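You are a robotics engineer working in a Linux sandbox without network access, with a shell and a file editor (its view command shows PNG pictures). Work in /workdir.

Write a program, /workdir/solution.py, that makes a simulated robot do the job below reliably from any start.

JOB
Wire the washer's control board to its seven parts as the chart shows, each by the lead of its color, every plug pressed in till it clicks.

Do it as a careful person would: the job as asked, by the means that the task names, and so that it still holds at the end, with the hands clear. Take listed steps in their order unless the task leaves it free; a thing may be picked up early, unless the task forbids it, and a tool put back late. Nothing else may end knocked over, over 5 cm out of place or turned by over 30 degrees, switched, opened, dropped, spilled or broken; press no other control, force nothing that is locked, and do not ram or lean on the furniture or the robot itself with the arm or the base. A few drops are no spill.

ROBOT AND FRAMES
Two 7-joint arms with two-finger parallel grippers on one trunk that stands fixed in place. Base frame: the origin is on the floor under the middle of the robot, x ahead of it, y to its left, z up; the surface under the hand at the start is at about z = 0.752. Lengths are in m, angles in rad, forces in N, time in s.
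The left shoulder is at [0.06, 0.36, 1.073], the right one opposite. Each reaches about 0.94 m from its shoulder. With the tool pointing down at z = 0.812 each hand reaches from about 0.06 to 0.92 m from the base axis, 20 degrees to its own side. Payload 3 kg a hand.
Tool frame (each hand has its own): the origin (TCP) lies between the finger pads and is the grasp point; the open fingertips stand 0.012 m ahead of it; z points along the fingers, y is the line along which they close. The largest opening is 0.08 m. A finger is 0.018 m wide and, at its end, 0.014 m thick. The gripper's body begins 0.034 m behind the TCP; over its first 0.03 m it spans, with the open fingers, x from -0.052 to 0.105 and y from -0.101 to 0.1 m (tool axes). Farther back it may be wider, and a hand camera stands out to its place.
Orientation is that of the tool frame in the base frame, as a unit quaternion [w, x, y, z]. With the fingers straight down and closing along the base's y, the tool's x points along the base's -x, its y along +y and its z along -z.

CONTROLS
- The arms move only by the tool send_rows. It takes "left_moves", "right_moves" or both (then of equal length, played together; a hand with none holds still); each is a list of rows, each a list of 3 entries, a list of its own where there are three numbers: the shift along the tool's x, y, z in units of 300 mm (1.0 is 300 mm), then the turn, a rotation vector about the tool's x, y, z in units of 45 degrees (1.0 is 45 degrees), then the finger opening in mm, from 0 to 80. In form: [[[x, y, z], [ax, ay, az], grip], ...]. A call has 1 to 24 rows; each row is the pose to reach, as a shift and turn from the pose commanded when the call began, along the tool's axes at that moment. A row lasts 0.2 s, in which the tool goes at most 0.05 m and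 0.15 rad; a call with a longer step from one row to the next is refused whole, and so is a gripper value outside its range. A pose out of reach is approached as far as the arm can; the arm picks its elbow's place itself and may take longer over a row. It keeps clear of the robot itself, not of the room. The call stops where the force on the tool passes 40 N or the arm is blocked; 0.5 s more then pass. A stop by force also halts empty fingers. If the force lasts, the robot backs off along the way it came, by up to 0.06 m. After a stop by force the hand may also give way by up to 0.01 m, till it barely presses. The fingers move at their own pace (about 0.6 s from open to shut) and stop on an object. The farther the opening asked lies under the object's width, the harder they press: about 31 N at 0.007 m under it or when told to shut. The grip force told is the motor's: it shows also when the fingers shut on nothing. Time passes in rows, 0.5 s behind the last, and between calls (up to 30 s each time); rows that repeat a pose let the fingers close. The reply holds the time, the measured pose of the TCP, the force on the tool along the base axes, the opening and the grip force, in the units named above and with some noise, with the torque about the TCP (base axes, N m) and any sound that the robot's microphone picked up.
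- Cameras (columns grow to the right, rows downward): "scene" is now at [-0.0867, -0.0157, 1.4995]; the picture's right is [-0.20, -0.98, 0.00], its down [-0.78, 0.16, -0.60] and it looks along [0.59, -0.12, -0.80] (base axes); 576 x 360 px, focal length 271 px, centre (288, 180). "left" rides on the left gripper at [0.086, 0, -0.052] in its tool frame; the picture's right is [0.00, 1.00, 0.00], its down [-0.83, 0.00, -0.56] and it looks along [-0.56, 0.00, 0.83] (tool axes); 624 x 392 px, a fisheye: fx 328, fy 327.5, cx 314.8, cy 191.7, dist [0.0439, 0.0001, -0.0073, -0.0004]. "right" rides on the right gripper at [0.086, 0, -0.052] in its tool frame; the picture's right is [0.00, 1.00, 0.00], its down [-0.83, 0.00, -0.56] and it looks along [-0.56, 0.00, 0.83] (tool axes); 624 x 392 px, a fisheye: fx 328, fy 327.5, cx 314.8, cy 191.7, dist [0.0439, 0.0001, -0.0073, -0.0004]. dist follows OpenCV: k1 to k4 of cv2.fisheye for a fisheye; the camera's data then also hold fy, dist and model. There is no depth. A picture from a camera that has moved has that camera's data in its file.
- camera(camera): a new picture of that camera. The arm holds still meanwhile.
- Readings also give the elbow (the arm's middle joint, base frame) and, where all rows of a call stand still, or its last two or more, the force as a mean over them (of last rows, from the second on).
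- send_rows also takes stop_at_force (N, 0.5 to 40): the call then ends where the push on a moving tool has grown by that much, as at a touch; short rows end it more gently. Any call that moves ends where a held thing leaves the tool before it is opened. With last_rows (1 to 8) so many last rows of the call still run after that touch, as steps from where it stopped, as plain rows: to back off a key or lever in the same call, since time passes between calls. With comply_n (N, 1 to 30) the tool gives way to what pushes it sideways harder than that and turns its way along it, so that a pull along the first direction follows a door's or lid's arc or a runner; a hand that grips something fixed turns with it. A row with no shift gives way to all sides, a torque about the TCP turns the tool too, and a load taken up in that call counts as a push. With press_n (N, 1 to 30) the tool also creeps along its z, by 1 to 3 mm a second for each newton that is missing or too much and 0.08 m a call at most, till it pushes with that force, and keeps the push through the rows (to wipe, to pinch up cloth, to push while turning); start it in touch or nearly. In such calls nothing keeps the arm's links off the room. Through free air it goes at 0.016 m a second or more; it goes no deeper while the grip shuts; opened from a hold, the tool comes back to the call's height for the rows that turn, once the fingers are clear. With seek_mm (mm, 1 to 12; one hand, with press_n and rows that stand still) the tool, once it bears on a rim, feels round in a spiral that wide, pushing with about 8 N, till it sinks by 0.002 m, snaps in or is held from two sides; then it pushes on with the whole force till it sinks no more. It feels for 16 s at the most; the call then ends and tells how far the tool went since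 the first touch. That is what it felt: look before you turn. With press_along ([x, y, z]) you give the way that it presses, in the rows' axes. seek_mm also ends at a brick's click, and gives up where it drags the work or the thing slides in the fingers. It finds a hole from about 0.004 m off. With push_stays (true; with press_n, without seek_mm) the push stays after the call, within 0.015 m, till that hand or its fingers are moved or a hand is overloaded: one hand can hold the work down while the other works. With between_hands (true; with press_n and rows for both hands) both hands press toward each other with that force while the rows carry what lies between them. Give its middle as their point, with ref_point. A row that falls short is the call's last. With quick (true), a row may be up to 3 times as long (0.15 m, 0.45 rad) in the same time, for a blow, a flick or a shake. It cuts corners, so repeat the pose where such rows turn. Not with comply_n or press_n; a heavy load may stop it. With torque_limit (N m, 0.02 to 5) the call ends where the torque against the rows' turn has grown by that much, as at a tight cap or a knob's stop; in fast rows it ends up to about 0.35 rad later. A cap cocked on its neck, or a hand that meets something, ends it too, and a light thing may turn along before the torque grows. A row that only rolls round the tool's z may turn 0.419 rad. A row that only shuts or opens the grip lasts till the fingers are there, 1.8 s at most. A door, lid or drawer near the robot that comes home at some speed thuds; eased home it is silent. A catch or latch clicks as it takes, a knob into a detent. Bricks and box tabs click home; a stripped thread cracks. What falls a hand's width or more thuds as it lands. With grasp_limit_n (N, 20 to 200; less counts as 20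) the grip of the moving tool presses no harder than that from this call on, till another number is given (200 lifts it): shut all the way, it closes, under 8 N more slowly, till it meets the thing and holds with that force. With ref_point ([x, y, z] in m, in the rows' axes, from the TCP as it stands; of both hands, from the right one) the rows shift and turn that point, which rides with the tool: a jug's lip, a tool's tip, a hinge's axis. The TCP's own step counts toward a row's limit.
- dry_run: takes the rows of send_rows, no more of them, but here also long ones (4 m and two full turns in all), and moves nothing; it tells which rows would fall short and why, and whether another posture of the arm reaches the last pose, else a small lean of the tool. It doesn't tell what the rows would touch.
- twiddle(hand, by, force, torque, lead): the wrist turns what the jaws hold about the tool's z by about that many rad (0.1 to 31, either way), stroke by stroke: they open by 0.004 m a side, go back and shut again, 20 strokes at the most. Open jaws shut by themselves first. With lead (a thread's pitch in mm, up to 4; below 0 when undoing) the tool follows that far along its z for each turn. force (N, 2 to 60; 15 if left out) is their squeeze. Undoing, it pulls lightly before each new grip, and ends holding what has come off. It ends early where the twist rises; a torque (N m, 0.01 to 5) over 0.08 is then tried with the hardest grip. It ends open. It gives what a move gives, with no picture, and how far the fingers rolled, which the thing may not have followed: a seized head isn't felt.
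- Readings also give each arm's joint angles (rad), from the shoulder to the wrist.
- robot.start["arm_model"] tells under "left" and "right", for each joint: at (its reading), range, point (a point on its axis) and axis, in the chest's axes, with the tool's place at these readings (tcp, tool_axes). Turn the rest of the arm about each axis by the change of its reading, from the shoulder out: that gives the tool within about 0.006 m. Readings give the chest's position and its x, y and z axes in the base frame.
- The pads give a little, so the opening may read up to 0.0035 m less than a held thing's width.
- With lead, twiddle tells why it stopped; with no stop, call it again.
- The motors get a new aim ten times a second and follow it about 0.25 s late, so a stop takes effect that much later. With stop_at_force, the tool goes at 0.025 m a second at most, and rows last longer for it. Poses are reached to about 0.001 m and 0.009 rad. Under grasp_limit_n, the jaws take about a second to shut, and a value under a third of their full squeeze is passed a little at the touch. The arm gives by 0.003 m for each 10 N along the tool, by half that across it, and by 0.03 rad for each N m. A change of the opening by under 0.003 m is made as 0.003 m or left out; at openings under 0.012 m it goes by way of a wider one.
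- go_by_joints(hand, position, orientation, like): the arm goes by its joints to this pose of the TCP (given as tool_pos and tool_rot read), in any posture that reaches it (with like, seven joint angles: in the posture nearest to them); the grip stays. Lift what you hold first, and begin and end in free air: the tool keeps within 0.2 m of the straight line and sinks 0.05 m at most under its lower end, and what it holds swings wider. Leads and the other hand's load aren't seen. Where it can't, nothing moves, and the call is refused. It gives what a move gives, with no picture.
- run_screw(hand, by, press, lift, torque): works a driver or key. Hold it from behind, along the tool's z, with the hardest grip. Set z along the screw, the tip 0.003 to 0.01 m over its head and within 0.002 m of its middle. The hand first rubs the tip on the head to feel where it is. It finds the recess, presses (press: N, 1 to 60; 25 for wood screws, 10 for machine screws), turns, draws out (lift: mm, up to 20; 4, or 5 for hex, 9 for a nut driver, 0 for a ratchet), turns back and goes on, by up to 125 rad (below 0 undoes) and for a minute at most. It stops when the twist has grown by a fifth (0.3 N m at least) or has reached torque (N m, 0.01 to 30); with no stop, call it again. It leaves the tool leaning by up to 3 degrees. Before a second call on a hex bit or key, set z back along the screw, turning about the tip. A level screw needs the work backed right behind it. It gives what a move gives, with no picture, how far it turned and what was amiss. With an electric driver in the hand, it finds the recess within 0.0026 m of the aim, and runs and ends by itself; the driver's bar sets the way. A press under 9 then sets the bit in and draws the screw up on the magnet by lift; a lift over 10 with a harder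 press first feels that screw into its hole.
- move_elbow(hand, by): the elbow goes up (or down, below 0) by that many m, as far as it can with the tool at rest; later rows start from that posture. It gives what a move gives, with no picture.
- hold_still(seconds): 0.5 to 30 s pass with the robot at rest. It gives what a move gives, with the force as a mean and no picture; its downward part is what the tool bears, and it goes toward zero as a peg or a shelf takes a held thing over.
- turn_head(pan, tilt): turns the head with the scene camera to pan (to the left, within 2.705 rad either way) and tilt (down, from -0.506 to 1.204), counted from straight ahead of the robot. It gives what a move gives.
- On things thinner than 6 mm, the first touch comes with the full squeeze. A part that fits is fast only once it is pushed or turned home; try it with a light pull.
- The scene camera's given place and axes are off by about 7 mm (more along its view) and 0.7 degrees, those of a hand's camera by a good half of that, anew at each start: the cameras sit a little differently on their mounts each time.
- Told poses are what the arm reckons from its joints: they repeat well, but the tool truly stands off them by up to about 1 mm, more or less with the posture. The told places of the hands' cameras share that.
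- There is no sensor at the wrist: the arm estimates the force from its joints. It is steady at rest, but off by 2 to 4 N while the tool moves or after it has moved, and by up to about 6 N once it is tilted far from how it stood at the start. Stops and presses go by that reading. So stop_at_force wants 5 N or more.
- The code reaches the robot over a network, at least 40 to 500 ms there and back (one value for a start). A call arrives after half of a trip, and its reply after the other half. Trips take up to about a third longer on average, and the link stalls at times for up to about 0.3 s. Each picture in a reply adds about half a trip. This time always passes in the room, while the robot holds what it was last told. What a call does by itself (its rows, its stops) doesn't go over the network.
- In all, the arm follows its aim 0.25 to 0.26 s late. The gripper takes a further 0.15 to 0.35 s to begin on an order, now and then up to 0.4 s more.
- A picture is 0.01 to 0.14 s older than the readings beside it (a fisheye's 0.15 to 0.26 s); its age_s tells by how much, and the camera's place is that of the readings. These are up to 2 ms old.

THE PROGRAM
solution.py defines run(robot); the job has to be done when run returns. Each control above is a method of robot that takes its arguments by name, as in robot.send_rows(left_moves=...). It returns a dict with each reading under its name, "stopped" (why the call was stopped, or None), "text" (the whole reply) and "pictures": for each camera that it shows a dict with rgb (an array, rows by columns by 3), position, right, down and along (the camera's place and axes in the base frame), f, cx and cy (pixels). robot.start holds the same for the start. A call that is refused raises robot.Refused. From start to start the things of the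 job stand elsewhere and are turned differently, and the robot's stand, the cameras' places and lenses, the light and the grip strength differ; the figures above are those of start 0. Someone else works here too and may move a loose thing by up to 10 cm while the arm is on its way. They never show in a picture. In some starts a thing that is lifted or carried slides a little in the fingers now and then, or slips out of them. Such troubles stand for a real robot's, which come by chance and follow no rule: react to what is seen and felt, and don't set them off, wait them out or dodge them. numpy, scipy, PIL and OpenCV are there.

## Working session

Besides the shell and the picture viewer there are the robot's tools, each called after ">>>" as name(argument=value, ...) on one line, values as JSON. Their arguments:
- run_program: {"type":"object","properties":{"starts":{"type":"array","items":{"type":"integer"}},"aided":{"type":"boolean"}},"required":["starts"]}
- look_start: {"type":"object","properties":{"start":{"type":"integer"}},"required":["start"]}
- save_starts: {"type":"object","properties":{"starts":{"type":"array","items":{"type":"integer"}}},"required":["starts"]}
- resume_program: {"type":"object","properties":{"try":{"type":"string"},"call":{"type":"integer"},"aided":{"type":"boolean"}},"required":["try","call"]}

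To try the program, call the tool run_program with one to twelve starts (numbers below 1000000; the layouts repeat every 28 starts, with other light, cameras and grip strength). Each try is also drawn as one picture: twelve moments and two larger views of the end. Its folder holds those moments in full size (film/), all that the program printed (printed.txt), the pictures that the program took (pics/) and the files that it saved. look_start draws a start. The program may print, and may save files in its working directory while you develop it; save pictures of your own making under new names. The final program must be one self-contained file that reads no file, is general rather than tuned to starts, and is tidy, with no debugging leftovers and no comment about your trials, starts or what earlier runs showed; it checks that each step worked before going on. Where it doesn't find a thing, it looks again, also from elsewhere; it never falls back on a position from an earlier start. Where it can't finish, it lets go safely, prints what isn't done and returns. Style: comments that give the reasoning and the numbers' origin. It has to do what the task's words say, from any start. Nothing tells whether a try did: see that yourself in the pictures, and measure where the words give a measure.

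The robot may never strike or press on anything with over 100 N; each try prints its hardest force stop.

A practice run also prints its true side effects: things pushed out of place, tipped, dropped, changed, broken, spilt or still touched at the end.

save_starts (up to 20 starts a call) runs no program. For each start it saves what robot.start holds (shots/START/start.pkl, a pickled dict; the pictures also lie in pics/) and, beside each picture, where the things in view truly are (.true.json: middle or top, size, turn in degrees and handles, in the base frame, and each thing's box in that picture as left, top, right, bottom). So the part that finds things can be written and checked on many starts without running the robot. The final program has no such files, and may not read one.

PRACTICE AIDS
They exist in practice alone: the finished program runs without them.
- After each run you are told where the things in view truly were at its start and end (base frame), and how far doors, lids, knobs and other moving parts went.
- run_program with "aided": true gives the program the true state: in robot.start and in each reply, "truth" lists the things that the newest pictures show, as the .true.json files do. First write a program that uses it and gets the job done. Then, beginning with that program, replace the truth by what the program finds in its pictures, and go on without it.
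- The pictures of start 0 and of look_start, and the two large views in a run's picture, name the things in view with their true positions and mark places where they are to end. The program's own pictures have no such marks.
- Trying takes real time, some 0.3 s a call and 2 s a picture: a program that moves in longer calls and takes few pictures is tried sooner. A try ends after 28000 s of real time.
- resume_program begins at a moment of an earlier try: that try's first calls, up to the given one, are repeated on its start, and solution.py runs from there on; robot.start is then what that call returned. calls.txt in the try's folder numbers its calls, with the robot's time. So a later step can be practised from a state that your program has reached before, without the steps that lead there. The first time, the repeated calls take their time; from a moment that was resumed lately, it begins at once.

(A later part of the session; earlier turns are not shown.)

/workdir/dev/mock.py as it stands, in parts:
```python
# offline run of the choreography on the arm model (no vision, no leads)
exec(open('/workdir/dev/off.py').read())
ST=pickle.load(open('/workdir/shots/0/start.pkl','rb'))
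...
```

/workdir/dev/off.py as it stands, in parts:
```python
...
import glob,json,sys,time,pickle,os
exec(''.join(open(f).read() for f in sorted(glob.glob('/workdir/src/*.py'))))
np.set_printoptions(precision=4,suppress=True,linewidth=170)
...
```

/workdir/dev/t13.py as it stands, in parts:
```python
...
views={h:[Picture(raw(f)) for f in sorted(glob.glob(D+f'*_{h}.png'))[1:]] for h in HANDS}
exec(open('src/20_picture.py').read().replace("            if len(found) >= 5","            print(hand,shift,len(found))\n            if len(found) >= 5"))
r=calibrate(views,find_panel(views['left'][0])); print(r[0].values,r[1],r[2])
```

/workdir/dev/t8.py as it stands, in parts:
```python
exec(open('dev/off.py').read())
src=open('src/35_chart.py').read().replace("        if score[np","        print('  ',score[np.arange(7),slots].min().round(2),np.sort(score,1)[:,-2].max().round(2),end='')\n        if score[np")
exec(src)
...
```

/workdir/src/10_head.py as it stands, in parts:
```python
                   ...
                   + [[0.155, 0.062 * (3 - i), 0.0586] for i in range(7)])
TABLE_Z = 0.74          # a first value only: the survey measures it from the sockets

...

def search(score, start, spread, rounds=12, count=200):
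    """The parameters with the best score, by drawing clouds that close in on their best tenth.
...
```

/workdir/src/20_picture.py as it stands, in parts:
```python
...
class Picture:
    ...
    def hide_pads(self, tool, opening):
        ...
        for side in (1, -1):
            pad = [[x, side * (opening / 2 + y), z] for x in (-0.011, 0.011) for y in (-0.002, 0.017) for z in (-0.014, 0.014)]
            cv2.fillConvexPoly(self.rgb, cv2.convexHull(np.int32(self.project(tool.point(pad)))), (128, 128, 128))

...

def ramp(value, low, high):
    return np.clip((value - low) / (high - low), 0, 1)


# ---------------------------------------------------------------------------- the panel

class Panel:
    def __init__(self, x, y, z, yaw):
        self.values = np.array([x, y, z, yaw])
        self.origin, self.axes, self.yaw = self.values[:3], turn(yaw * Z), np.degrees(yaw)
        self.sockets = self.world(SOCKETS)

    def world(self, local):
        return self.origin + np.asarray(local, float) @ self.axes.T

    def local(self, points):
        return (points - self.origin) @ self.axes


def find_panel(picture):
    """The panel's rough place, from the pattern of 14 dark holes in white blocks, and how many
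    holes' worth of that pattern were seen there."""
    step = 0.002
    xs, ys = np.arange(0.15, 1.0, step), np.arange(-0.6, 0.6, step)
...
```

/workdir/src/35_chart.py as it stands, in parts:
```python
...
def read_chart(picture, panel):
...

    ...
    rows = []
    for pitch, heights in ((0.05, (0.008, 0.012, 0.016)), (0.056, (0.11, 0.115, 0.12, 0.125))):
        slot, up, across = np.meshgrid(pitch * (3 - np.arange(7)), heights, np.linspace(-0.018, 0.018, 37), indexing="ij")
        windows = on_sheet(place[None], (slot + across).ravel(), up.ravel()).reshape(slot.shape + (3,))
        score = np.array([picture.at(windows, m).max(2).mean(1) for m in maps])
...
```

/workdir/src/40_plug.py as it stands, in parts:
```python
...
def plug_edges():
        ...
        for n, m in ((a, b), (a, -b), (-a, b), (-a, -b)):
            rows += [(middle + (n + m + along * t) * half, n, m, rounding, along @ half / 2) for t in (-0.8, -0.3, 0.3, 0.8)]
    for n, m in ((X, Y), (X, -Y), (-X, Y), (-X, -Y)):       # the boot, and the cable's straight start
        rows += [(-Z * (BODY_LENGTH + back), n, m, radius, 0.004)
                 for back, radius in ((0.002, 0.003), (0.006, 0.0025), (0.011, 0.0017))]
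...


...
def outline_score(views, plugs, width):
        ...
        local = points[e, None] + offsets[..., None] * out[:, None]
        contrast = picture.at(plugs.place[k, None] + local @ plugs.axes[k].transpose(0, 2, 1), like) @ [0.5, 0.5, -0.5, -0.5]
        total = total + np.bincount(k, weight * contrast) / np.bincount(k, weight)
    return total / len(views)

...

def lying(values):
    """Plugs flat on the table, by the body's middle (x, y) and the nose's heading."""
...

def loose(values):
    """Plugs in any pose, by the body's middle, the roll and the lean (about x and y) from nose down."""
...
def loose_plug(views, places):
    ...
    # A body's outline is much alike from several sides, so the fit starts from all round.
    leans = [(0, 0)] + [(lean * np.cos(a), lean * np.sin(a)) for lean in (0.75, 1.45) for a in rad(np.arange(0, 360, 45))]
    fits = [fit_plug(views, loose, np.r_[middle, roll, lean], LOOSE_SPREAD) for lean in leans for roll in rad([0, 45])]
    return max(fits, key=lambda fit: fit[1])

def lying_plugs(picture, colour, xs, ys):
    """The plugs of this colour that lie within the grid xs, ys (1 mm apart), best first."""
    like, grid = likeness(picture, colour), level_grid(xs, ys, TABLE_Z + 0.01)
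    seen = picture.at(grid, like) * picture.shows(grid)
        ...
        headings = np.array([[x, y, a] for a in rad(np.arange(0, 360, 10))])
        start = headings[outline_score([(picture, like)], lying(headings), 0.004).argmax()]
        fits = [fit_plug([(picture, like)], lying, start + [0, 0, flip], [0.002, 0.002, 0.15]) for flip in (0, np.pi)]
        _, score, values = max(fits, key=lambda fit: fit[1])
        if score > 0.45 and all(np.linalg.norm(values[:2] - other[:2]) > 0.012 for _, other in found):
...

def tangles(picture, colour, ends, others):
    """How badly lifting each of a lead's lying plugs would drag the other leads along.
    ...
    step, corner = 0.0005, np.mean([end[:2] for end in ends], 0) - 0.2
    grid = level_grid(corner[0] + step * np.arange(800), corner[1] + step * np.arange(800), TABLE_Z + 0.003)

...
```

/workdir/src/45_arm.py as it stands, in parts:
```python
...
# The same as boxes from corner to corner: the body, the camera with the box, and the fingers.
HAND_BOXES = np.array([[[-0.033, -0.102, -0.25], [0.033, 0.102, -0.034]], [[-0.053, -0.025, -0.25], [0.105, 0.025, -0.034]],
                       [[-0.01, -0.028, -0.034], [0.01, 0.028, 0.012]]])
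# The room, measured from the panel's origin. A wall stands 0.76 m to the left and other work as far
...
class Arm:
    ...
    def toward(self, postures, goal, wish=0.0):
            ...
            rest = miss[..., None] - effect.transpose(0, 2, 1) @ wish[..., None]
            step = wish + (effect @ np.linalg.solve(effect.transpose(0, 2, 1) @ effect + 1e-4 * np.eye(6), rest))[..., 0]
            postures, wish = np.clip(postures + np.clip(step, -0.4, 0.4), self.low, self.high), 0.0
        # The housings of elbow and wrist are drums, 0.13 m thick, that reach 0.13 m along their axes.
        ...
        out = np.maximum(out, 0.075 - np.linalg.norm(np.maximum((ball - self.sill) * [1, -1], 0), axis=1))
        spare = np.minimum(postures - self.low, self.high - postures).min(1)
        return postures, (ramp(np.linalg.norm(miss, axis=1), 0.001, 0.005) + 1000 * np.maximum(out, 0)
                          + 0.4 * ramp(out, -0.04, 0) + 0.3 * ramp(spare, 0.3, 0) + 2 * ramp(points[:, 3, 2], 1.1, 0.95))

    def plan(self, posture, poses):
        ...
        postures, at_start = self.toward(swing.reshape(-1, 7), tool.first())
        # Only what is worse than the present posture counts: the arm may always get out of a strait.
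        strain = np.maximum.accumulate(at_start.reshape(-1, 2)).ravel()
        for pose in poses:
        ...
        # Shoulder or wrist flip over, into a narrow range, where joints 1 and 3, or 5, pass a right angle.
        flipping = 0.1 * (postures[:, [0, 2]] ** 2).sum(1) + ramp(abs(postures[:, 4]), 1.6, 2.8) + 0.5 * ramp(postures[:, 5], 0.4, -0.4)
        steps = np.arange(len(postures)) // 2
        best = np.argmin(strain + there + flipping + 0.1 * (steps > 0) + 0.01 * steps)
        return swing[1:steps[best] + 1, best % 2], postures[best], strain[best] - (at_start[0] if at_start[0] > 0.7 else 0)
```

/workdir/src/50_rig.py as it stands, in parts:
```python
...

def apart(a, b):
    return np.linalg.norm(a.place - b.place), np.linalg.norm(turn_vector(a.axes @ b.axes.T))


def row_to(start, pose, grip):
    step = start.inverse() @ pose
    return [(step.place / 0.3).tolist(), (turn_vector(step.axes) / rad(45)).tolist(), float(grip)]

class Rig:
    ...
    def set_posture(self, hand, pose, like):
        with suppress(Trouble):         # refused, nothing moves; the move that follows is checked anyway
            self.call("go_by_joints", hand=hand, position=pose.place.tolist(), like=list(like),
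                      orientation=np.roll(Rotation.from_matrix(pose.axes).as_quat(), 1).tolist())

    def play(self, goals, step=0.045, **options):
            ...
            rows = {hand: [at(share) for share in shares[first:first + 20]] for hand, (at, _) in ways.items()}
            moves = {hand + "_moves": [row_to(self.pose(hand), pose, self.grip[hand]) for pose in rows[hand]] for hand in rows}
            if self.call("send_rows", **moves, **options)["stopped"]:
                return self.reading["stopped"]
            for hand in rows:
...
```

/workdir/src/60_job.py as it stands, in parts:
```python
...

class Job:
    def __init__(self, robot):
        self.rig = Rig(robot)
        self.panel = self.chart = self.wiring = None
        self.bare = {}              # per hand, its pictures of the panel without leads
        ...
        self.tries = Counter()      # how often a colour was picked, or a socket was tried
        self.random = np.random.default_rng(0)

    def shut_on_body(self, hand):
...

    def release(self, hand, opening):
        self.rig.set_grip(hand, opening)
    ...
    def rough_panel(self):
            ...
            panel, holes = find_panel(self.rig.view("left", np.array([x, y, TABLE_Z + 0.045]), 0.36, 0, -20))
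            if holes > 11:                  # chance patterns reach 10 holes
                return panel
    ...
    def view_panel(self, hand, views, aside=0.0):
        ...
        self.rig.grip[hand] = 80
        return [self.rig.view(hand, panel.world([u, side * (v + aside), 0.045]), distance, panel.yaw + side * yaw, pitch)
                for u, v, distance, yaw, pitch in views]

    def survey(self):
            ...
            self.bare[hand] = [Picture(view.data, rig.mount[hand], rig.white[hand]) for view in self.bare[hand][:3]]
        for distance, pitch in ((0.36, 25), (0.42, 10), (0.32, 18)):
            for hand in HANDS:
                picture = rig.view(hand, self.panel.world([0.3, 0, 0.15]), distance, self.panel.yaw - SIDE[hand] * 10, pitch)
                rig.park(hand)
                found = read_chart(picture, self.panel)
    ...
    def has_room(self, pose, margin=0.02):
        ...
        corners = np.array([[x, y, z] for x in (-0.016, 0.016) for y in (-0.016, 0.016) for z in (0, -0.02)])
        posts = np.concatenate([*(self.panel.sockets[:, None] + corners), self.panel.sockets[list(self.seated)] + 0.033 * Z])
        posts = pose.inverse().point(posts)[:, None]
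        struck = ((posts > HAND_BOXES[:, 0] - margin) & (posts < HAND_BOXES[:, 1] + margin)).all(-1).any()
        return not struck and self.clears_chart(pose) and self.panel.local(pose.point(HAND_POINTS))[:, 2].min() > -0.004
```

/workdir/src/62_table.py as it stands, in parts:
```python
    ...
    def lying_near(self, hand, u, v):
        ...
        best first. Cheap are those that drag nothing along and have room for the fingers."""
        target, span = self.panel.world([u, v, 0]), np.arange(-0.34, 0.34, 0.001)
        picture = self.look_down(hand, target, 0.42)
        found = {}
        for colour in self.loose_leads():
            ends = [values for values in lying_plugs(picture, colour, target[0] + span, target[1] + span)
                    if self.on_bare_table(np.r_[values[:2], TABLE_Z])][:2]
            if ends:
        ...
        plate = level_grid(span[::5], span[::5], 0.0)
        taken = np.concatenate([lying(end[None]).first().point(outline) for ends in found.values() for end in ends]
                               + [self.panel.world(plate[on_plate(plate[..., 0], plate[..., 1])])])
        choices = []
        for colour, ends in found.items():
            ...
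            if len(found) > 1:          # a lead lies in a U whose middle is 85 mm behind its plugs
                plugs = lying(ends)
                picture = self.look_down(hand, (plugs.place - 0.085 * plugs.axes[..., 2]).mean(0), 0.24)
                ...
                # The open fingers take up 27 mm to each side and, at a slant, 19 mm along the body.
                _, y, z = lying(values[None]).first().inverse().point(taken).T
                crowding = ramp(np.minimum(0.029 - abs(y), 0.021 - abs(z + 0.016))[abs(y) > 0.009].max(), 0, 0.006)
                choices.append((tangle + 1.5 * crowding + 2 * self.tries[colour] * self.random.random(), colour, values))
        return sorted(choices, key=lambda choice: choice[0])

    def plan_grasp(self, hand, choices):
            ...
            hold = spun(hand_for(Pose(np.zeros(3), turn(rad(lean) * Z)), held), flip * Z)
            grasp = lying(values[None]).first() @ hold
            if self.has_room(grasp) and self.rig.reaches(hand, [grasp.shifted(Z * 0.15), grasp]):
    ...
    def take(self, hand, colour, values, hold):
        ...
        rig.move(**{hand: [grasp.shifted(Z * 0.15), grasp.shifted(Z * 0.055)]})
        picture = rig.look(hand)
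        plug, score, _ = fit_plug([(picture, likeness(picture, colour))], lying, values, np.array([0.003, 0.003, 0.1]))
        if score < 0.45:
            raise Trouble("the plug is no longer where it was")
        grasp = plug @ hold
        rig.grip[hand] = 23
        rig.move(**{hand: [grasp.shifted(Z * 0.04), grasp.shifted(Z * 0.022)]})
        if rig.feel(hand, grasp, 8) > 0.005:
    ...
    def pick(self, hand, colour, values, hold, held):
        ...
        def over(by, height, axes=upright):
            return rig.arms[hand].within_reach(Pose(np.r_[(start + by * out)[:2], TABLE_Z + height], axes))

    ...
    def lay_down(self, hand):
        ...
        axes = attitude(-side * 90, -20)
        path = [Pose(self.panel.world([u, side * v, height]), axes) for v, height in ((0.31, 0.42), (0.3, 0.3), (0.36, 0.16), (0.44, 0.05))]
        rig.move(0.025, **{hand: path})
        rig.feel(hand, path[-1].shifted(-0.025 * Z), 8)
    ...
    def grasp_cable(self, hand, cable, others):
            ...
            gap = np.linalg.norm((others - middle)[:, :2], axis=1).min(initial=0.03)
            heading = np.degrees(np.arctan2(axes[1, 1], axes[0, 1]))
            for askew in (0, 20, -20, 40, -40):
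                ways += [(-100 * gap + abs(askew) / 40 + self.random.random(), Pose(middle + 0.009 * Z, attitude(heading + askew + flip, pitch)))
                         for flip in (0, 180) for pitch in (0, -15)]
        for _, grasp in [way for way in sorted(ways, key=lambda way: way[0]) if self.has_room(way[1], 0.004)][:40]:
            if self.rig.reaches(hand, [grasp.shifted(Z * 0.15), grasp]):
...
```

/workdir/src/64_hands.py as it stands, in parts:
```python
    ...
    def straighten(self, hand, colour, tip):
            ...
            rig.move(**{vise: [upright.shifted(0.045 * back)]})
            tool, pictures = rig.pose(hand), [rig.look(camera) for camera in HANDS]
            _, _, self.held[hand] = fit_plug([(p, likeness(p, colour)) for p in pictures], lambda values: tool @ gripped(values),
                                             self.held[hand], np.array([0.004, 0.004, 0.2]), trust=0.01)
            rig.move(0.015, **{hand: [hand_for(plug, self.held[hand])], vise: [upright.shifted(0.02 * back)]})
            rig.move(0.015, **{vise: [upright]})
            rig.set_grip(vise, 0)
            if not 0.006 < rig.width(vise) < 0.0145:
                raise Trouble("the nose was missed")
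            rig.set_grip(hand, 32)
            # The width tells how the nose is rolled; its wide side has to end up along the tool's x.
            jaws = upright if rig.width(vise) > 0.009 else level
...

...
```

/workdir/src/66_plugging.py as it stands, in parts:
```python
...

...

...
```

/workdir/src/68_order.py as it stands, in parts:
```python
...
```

```bash
cd /workdir && python3 dev/mock.py "[(.405,-.15),(.605,0)]" > /tmp/mock_before.txt; cat > /tmp/edit.py <<'E'
import sys; sys.path.insert(0,'/workdir/dev')
from ed import sub,cut
S='/workdir/src/'
p=S+'10_head.py'
sub(p,'TABLE_Z = 0.74          # a first value only: the survey measures it from the sockets',
      'TABLE_Z = 0.74          # a standard table; the survey checks it against the sockets\' height')
sub(p,'''def search(score,''','''def ramp(value, low, high):
    """0 at low, 1 at high and even in between; low may be the greater."""
    return np.clip((value - low) / (high - low), 0, 1)


def search(score,''')

p=S+'20_picture.py'
sub(p,'''def ramp(value, low, high):
    return np.clip((value - low) / (high - low), 0, 1)


''','')
sub(p,'''            pad = [[x, side * (opening / 2 + y), z] for x in (-0.011, 0.011) for y in (-0.002, 0.017) for z in (-0.014, 0.014)]
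''','''            pad = [[x, side * (opening / 2 + y), z]         # a finger's end, with 2 mm to spare
                   for x in (-0.011, 0.011) for y in (-0.002, 0.017) for z in (-0.014, 0.014)]
''')
sub(p,'''class Panel:
    def __init__''','''class Panel:
    """A frame on the table: the panel's, or the chart's."""

    def __init__''')
sub(p,'''        self.sockets = self.world(SOCKETS)
''','''        self.sockets = self.world(SOCKETS)
        # The cameras tell a height to 3 mm; within that, the standard height is the better value.
        self.table = np.clip(TABLE_Z, z - 0.003, z + 0.003)
''')
sub(p,'''        return (points - self.origin) @ self.axes
''','''        return (points - self.origin) @ self.axes

    def lying(self, values):
        """The poses of plugs flat on the table, by rows of the body's middle (x, y) and the nose's heading."""
        axes = turn(values[:, 2:3] * Z) @ np.stack([Z, -Y, X], 1)
        return Pose(np.insert(values[:, :2], 2, self.table + BODY / 2, 1) + axes[..., 2] * BODY_LENGTH / 2, axes)
''')

p=S+'35_chart.py'
sub(p,'''    for pitch, heights in ((0.05, (0.008, 0.012, 0.016)), (0.056, (0.11, 0.115, 0.12, 0.125))):
        slot, up, across = np.meshgrid(pitch * (3 - np.arange(7)), heights, np.linspace(-0.018, 0.018, 37), indexing="ij")
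''','''    # The lines cross in the middle, so each is read at its two ends: at the band and at the boxes.
    for pitch, heights in ((0.05, (0.008, 0.012, 0.016)), (0.056, (0.11, 0.115, 0.12, 0.125))):
        middles = pitch * (3 - np.arange(7))
        slot, up, across = np.meshgrid(middles, heights, np.linspace(-0.018, 0.018, 37), indexing="ij")
''')

p=S+'40_plug.py'
sub(p,'''            rows += [(middle + (n + m + along * t) * half, n, m, rounding, along @ half / 2) for t in (-0.8, -0.3, 0.3, 0.8)]
''','''            rows += [(middle + (n + m + along * t) * half, n, m, rounding, along @ half / 2)
                     for t in (-0.8, -0.3, 0.3, 0.8)]
''')
sub(p,'''        contrast = picture.at(plugs.place[k, None] + local @ plugs.axes[k].transpose(0, 2, 1), like) @ [0.5, 0.5, -0.5, -0.5]
''','''        probes = plugs.place[k, None] + local @ plugs.axes[k].transpose(0, 2, 1)
        contrast = picture.at(probes, like) @ [0.5, 0.5, -0.5, -0.5]
''')
cut(p,'def lying(values):','def loose(values):','')
sub(p,'''    leans = [(0, 0)] + [(lean * np.cos(a), lean * np.sin(a)) for lean in (0.75, 1.45) for a in rad(np.arange(0, 360, 45))]
''','''    headings = rad(np.arange(0, 360, 45))
    leans = [(0, 0)] + [(lean * np.cos(a), lean * np.sin(a)) for lean in (0.75, 1.45) for a in headings]
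''')
sub(p,'def lying_plugs(picture, colour, xs, ys):','def lying_plugs(picture, colour, panel, xs, ys):')
sub(p,'level_grid(xs, ys, TABLE_Z + 0.01)','level_grid(xs, ys, panel.table + 0.01)')
sub(p,'lying(headings)','panel.lying(headings)')
sub(p,'''        fits = [fit_plug([(picture, like)], lying, start + [0, 0, flip], [0.002, 0.002, 0.15]) for flip in (0, np.pi)]
''','''        fits = [fit_plug([(picture, like)], panel.lying, start + [0, 0, flip], [0.002, 0.002, 0.15])
                for flip in (0, np.pi)]
''')
sub(p,'def tangles(picture, colour, ends, others):','def tangles(picture, colour, panel, ends, others):')
sub(p,'TABLE_Z + 0.003','panel.table + 0.003')

p=S+'45_arm.py'
sub(p,'''[0.033, 0.102, -0.034]], [[-0.053''','''[0.033, 0.102, -0.034]],
                       [[-0.053''')
sub(p,'''            step = wish + (effect @ np.linalg.solve(effect.transpose(0, 2, 1) @ effect + 1e-4 * np.eye(6), rest))[..., 0]
''','''            damped = effect.transpose(0, 2, 1) @ effect + 1e-4 * np.eye(6)
            step = wish + (effect @ np.linalg.solve(damped, rest))[..., 0]
''')
sub(p,'''        spare = np.minimum(postures - self.low, self.high - postures).min(1)
        return postures, (ramp(np.linalg.norm(miss, axis=1), 0.001, 0.005) + 1000 * np.maximum(out, 0)
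                          + 0.4 * ramp(out, -0.04, 0) + 0.3 * ramp(spare, 0.3, 0) + 2 * ramp(points[:, 3, 2], 1.1, 0.95))
''','''        # Uneasy are an arm near the room, a joint near its end, and an elbow that sinks toward the table.
        spare = np.minimum(postures - self.low, self.high - postures).min(1)
        uneasy = 0.4 * ramp(out, -0.04, 0) + 0.3 * ramp(spare, 0.3, 0) + 2 * ramp(points[:, 3, 2], 1.1, 0.95)
        return postures, ramp(np.linalg.norm(miss, axis=1), 0.001, 0.005) + 1000 * np.maximum(out, 0) + uneasy
''')
sub(p,'''        # Only what is worse than the present posture counts: the arm may always get out of a strait.
''','')
sub(p,'''        flipping = 0.1 * (postures[:, [0, 2]] ** 2).sum(1) + ramp(abs(postures[:, 4]), 1.6, 2.8) + 0.5 * ramp(postures[:, 5], 0.4, -0.4)
''','''        flipping = (0.1 * (postures[:, [0, 2]] ** 2).sum(1) + ramp(abs(postures[:, 4]), 1.6, 2.8)
                    + 0.5 * ramp(postures[:, 5], 0.4, -0.4))
''')
sub(p,'''        return swing[1:steps[best] + 1, best % 2], postures[best], strain[best] - (at_start[0] if at_start[0] > 0.7 else 0)
''','''        # In a strait, only what is worse than the present posture counts: the arm may always get out.
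        present = at_start[0] if at_start[0] > 0.7 else 0
        return swing[1:steps[best] + 1, best % 2], postures[best], strain[best] - present
''')

p=S+'50_rig.py'
sub(p,'''            moves = {hand + "_moves": [row_to(self.pose(hand), pose, self.grip[hand]) for pose in rows[hand]] for hand in rows}
''','''            moves = {hand + "_moves": [row_to(self.pose(hand), pose, self.grip[hand]) for pose in rows[hand]]
                     for hand in rows}
''')
sub(p,'''def apart(a, b):
''','''def apart(a, b):
    """The distance and the angle between two poses."""
''')
sub(p,'''def row_to(start, pose, grip):
''','''def row_to(start, pose, grip):
    """A row of send_rows, which counts in units of 0.3 m and 45 degrees."""
''')

p=S+'60_job.py'
sub(p,'''class Job:
''','''class Job:
    """What is known of the work, and the steps that do it."""

''')
sub(p,'''        self.random = np.random.default_rng(0)
''','''        self.slips = self.setbacks = 0      # for the report: plugs lost from the fingers, and failed steps
        self.random = np.random.default_rng(0)
''')
sub(p,'''    def release(self''','''    def has_lost_plug(self, hand):
        """The fingers stay driven shut, so without a plug they close further than its thinnest part allows."""
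        return self.rig.width(hand) < 0.006

    def release(self''')
sub(p,'if holes > 11:                  # chance patterns reach 10 holes','if holes > 11:          # lettering and dark parts may mimic many holes, but not nearly all 14')
sub(p,'''        return [self.rig.view(hand, panel.world([u, side * (v + aside), 0.045]), distance, panel.yaw + side * yaw, pitch)
                for u, v, distance, yaw, pitch in views]
''','''        return [self.rig.view(hand, panel.world([u, side * (v + aside), 0.045]), far, panel.yaw + side * yaw, pitch)
                for u, v, far, yaw, pitch in views]
''')
sub(p,'''        for distance, pitch in ((0.36, 25), (0.42, 10), (0.32, 18)):
            for hand in HANDS:
                picture = rig.view(hand, self.panel.world([0.3, 0, 0.15]), distance, self.panel.yaw - SIDE[hand] * 10, pitch)
''','''        behind = self.panel.world([0.3, 0, 0.15])       # the chart stands behind the parts
        for distance, pitch in ((0.36, 25), (0.42, 10), (0.32, 18)):
            for hand in HANDS:
                picture = rig.view(hand, behind, distance, self.panel.yaw - SIDE[hand] * 10, pitch)
''')
sub(p,'''        posts = np.concatenate([*(self.panel.sockets[:, None] + corners), self.panel.sockets[list(self.seated)] + 0.033 * Z])
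        posts = pose.inverse().point(posts)[:, None]
''','''        boots = self.panel.sockets[list(self.seated)] + 0.033 * Z
        posts = pose.inverse().point(np.concatenate([*(self.panel.sockets[:, None] + corners), boots]))[:, None]
''')

p=S+'62_table.py'
sub(p,'''        target, span = self.panel.world([u, v, 0]), np.arange(-0.34, 0.34, 0.001)
''','''        panel = self.panel
        target, span = panel.world([u, v, 0]), np.arange(-0.34, 0.34, 0.001)
''')
sub(p,'lying_plugs(picture, colour, target[0]','lying_plugs(picture, colour, panel, target[0]')
sub(p,'np.r_[values[:2], TABLE_Z]','np.r_[values[:2], panel.table]')
sub(p,'''        taken = np.concatenate([lying(end[None]).first().point(outline) for ends in found.values() for end in ends]
                               + [self.panel.world(plate[on_plate(plate[..., 0], plate[..., 1])])])
''','''        outlines = [panel.lying(end[None]).first().point(outline) for ends in found.values() for end in ends]
        taken = np.concatenate(outlines + [panel.world(plate[on_plate(plate[..., 0], plate[..., 1])])])
''')
sub(p,'plugs = lying(ends)','plugs = panel.lying(ends)')
sub(p,'tangles(picture, colour, ends,','tangles(picture, colour, panel, ends,')
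sub(p,'_, y, z = lying(values','_, y, z = panel.lying(values')
sub(p,'''                choices.append((tangle + 1.5 * crowding + 2 * self.tries[colour] * self.random.random(), colour, values))
''','''                variety = 2 * self.tries[colour] * self.random.random()     # so that a failed pick is not just repeated
                choices.append((tangle + 1.5 * crowding + variety, colour, values))
''')
sub(p,'''            grasp = lying(values''','''            grasp = self.panel.lying(values''')
sub(p,'''        grasp = lying(values''','''        grasp = self.panel.lying(values''')
sub(p,'''        picture = rig.look(hand)
        plug, score, _ = fit_plug([(picture, likeness(picture, colour))], lying, values, np.array([0.003, 0.003, 0.1]))
''','''        picture, spread = rig.look(hand), np.array([0.003, 0.003, 0.1])
        plug, score, _ = fit_plug([(picture, likeness(picture, colour))], self.panel.lying, values, spread)
''')
sub(p,'        rig.grip[hand] = 23\n','        rig.grip[hand] = 23         # 3.5 mm to each side of the body: a wider hand would meet its neighbours\n')
sub(p,'TABLE_Z + height','self.panel.table + height')
sub(p,'''        path = [Pose(self.panel.world([u, side * v, height]), axes) for v, height in ((0.31, 0.42), (0.3, 0.3), (0.36, 0.16), (0.44, 0.05))]
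''','''        # The lower plug lands when the hand is 0.3 m up; from there the hand draws the cable out.
        path = [Pose(self.panel.world([u, side * v, height]), axes)
                for v, height in ((0.31, 0.42), (0.3, 0.3), (0.36, 0.16), (0.44, 0.05))]
''')
sub(p,'''                ways += [(-100 * gap + abs(askew) / 40 + self.random.random(), Pose(middle + 0.009 * Z, attitude(heading + askew + flip, pitch)))
                         for flip in (0, 180) for pitch in (0, -15)]
''','''                cost = abs(askew) / 40 - 100 * gap
                ways += [(cost + self.random.random(), Pose(middle + 0.009 * Z, attitude(heading + askew + flip, pitch)))
                         for flip in (0, 180) for pitch in (0, -15)]
''')
sub(p,'''            heading = np.degrees(np.arctan2(axes[1, 1], axes[0, 1]))
''','''            place, heading = middle + 0.009 * Z, np.degrees(np.arctan2(axes[1, 1], axes[0, 1]))
''')
sub(p,'Pose(middle + 0.009 * Z, attitude(heading','Pose(place, attitude(heading')

p=S+'64_hands.py'
sub(p,'''            tool, pictures = rig.pose(hand), [rig.look(camera) for camera in HANDS]
            _, _, self.held[hand] = fit_plug([(p, likeness(p, colour)) for p in pictures], lambda values: tool @ gripped(values),
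                                             self.held[hand], np.array([0.004, 0.004, 0.2]), trust=0.01)
''','''            # The plug may have slid in the fingers, so both cameras look how it sits now.
            tool, views = rig.pose(hand), [(p, likeness(p, colour)) for p in [rig.look(camera) for camera in HANDS]]
            _, _, self.held[hand] = fit_plug(views, lambda values: tool @ gripped(values), self.held[hand],
                                             np.array([0.004, 0.004, 0.2]), trust=0.01)
''')
sub(p,'''            if not 0.006 < rig.width(vise) < 0.0145:
''','''            if not 0.006 < rig.width(vise) < 0.0145:        # the nose is 8 or 12 mm thick, the body 16
''')
sub(p,'''            rig.move(**{vise: [rig.pose(vise).shifted(0.02 * back), upright.shifted(0.045 * back), upright.shifted(0.16 * back)]})
''','''            off_nose = rig.pose(vise).shifted(0.02 * back)
            rig.move(**{vise: [off_nose, upright.shifted(0.045 * back), upright.shifted(0.16 * back)]})
''')
sub(p,'''        rig.move(0.03, **{hand: [Pose([x, y + side * 0.09, 1.1], mine)], other: [Pose([x, y - side * 0.09, 1.1], theirs)]})
''','''        rig.move(0.03, **{hand: [Pose([x, y + side * 0.09, 1.1], mine)],
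                          other: [Pose([x, y - side * 0.09, 1.1], theirs)]})
''')

p=S+'66_plugging.py'
sub(p,'''        poses = [hand_for(Pose(self.panel.sockets[socket], attitude(self.panel.yaw + yaw, 0)), in_hand(0)) for yaw in (0, 180)]
''','''        poses = [hand_for(Pose(self.panel.sockets[socket], attitude(self.panel.yaw + yaw, 0)), in_hand(0))
                 for yaw in (0, 180)]
''')
sub(p,'''    def insert(self, hand, colour):
''','''    def insert(self, hand, colour):
        """Presses this hand's straight plug into its socket till it clicks, and lets it go."""
''')
sub(p,'''        # Push fits take up to 25 N. Where the nose is held up over the mouth, something lies there.
        clicked = rig.feel(hand, home, 6, enough=NOSE_LENGTH) < NOSE_LENGTH + 0.004 and self.press(hand, 27, seek_mm=4)
''','''        left = rig.feel(hand, home, 6, enough=NOSE_LENGTH)
        if self.has_lost_plug(hand):
            rig.play({hand: rig.pose(hand).shifted(Z * 0.06)}, 0.01)
            raise Trouble("the plug slipped out on the way")
        # Push fits take up to 25 N. Where the nose is held up over the mouth, something lies there.
        clicked = left < NOSE_LENGTH + 0.004 and self.press(hand, 27, seek_mm=4)
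''')
sub(p,'''            if self.tries[socket] % 2 == 0:
                self.straight.discard(hand)
''','''            if self.tries[socket] % 2 == 0:         # it may have slid in the fingers: back to the vise
                self.straight.discard(hand)
''')
sub(p,'# An empty socket scores up to 0.1, a plug with cables across it 0.3 or more.','# Cables across a plug may hide two thirds of its outline; an empty socket has none.')

p=S+'68_order.py'
sub(p,'''            if rig.width(hand) < 0.006:         # the fingers have shut: the plug slipped out
''','''            if self.has_lost_plug(hand):
                self.slips += 1
''')
sub(p,'''                rig.move(0.035, **{hand: [rig.arms[hand].within_reach(Pose(tip + [0, side * 0.06, -0.02], attitude(0, 0)))]})
''','''                halfway = rig.arms[hand].within_reach(Pose(tip + [0, side * 0.06, -0.02], attitude(0, 0)))
                rig.move(0.035, **{hand: [halfway]})
''')
sub(p,'''        hand = next(iter(self.held))
''','''        rig, hand = self.rig, next(iter(self.held))
''')
sub(p,'''            v = SOCKETS[list(self.wiring[colour]), 1].mean()
            self.rig.park(OTHER[hand])
            self.rig.play({hand: self.rig.arms[hand].within_reach(Pose(self.panel.world([0.075, v, 0.2]), attitude(0, 0)))})
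            self.rig.feel(hand, self.rig.pose(hand).shifted(-0.11 * Z), 8)
''','''            # The seated end ties the lead to the panel, so the plug is set down between the rows.
            over = Pose(self.panel.world([0.075, SOCKETS[list(self.wiring[colour]), 1].mean(), 0.2]), attitude(0, 0))
            rig.park(OTHER[hand])
            rig.play({hand: rig.arms[hand].within_reach(over)})
            rig.feel(hand, rig.pose(hand).shifted(-0.11 * Z), 8)
''')
sub(p,'''                troubles += 1
''','''                troubles += 1
                self.setbacks += 1
''')
sub(p,'''        """After four times what the job takes, or where the room is narrower than reckoned."""''',
      '''        """After four times the three minutes that each lead needs, or where the room is narrower than reckoned."""''')
sub(p,'''                except Trouble:
                    continue
''','''                except Trouble:
                    self.setbacks += 1
''')
sub(p,'''            with suppress(Trouble):
                self.pick(hand, *plan)
''','''            try:
                self.pick(hand, *plan)
            except Trouble:
                self.setbacks += 1
''')
sub(p,'''        print("All seven leads are plugged in.")
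''','''        print("All seven leads are plugged in.")
    print(f"Steps that failed on the way: {job.setbacks}. Plugs that slipped from the fingers: {job.slips}. "
          f"Touches of an arm on the room: {job.rig.bumps}.")
''')
E
python3 /tmp/edit.py && dev/mk.sh && awk 'length>120{print FILENAME":"FNR": "$0}' src/*.py; grep -n "TABLE_Z\|[ (]lying[(,]" src/*.py | cut -c1-140; python3 dev/mock.py "[(.405,-.15),(.605,0)]" > /tmp/mock_after.txt; diff /tmp/mock_before.txt /tmp/mock_after.txt && echo same && cat /tmp/mock_after.txt | cut -c1-150
python3 - <<'E'
import ast,re,builtins
s=open('/workdir/solution.py').read(); t=ast.parse(s)
names=[n.id for n in ast.walk(t) if isinstance(n,ast.Name) and isinstance(n.ctx,ast.Load)]+[n.attr for n in ast.walk(t) if isinstance(n,ast.Attribute) and isinstance(n.ctx,ast.Load)]
defs=[n.name for n in ast.walk(t) if isinstance(n,(ast.FunctionDef,ast.ClassDef))]+[n.id for n in ast.walk(t) if isinstance(n,ast.Name) and isinstance(n.ctx,ast.Store)]+[n.arg for n in ast.walk(t) if isinstance(n,ast.arg)]
print('unused',sorted(set(defs)-set(names)))
print('undefined',sorted({n.id for n in ast.walk(t) if isinstance(n,ast.Name)}-set(defs)-set(dir(builtins))))
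E
```

```text
1456 solution.py
src/10_head.py:26:TABLE_Z = 0.74          # a standard table; the survey checks it against the sockets' height
src/20_picture.py:91:        self.table = np.clip(TABLE_Z, z - 0.003, z + 0.003)
src/20_picture.py:99:    def lying(self, values):
src/20_picture.py:112:        light = np.log(picture.at(level_grid(xs, ys, TABLE_Z + z)).min(-1) + 20)
src/20_picture.py:123:            best, panel = score[i, j], Panel(xs[i], ys[j], TABLE_Z, yaw)
src/35_chart.py:14:        return local @ turn(places[:, 2:] * Z).transpose(0, 2, 1) + np.insert(places[:, None, :2], 2, TABLE_Z, -1)
src/35_chart.py:36:    return wiring, Panel(*place[:2], TABLE_Z, place[2])
src/60_job.py:64:            panel, holes = find_panel(self.rig.view("left", np.array([x, y, TABLE_Z + 0.045]), 0.36, 0, -20))
same
[ 0.405 -0.15 ] out 0.714 sill 0.021 low 1.2 swings 84 calls 527 open []
[0.605 0.   ] out 0.688 sill 0.135 low 1.07 swings 79 calls 544 open []
     ('green', 'loose')
unused ['NOSE_NARROW', 'NOSE_WIDE', '_', '__init__', '__matmul__', 'run']
undefined ['Counter', 'Rotation', 'cv2', 'least_squares', 'linear_sum_assignment', 'np', 'refusal', 'suppress', 'trouble']
```

```bash
cd /workdir && cat > /tmp/edit.py <<'E'
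import sys; sys.path.insert(0,'/workdir/dev')
from ed import sub,cut
S='/workdir/src/'
p=S+'64_hands.py'
sub(p,'''            if not 0.006 < rig.width(vise) < 0.0145:        # the nose is 8 or 12 mm thick, the body 16
''','''            if not NOSE_NARROW - 0.002 < rig.width(vise) < BODY - 0.0015:       # the pads give about 1 mm
''')
sub(p,'rig.width(vise) > 0.009 else','rig.width(vise) > (NOSE_WIDE + NOSE_NARROW) / 2 - 0.001 else')
p=S+'35_chart.py'
sub(p,'''        return local @ turn(places[:, 2:] * Z).transpose(0, 2, 1) + np.insert(places[:, None, :2], 2, TABLE_Z, -1)''','''        return local @ turn(places[:, 2:] * Z).transpose(0, 2, 1) + np.insert(places[:, None, :2], 2, panel.table, -1)''')
sub(p,'Panel(*place[:2], TABLE_Z, place[2])','Panel(*place[:2], panel.table, place[2])')
s=open(S+'62_table.py').read(); open(S+'62_table.py','w').write(s.rstrip('\n')+'\n')
E
python3 /tmp/edit.py && awk 'length>120{print FILENAME":"FNR": "$0}' src/*.py; python3 dev/mock.py "[(.405,-.15),(.605,0)]" | diff - /tmp/mock_before.txt && echo same
sed '/^# repeated guarded/,$d' dev/e13.py > dev/e15.py; tail -5 dev/e15.py; dev/mk.sh dev/debug.py dev/e15.py dev/e14.py
```

```text
same
Job.pick=_pk
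_LAST=[None]; _ln=Job.lying_near
def _ln2(self,*a):
    _LAST[0]=_ln(self,*a); return _LAST[0]
Job.lying_near=_ln2
1609 solution.py
```

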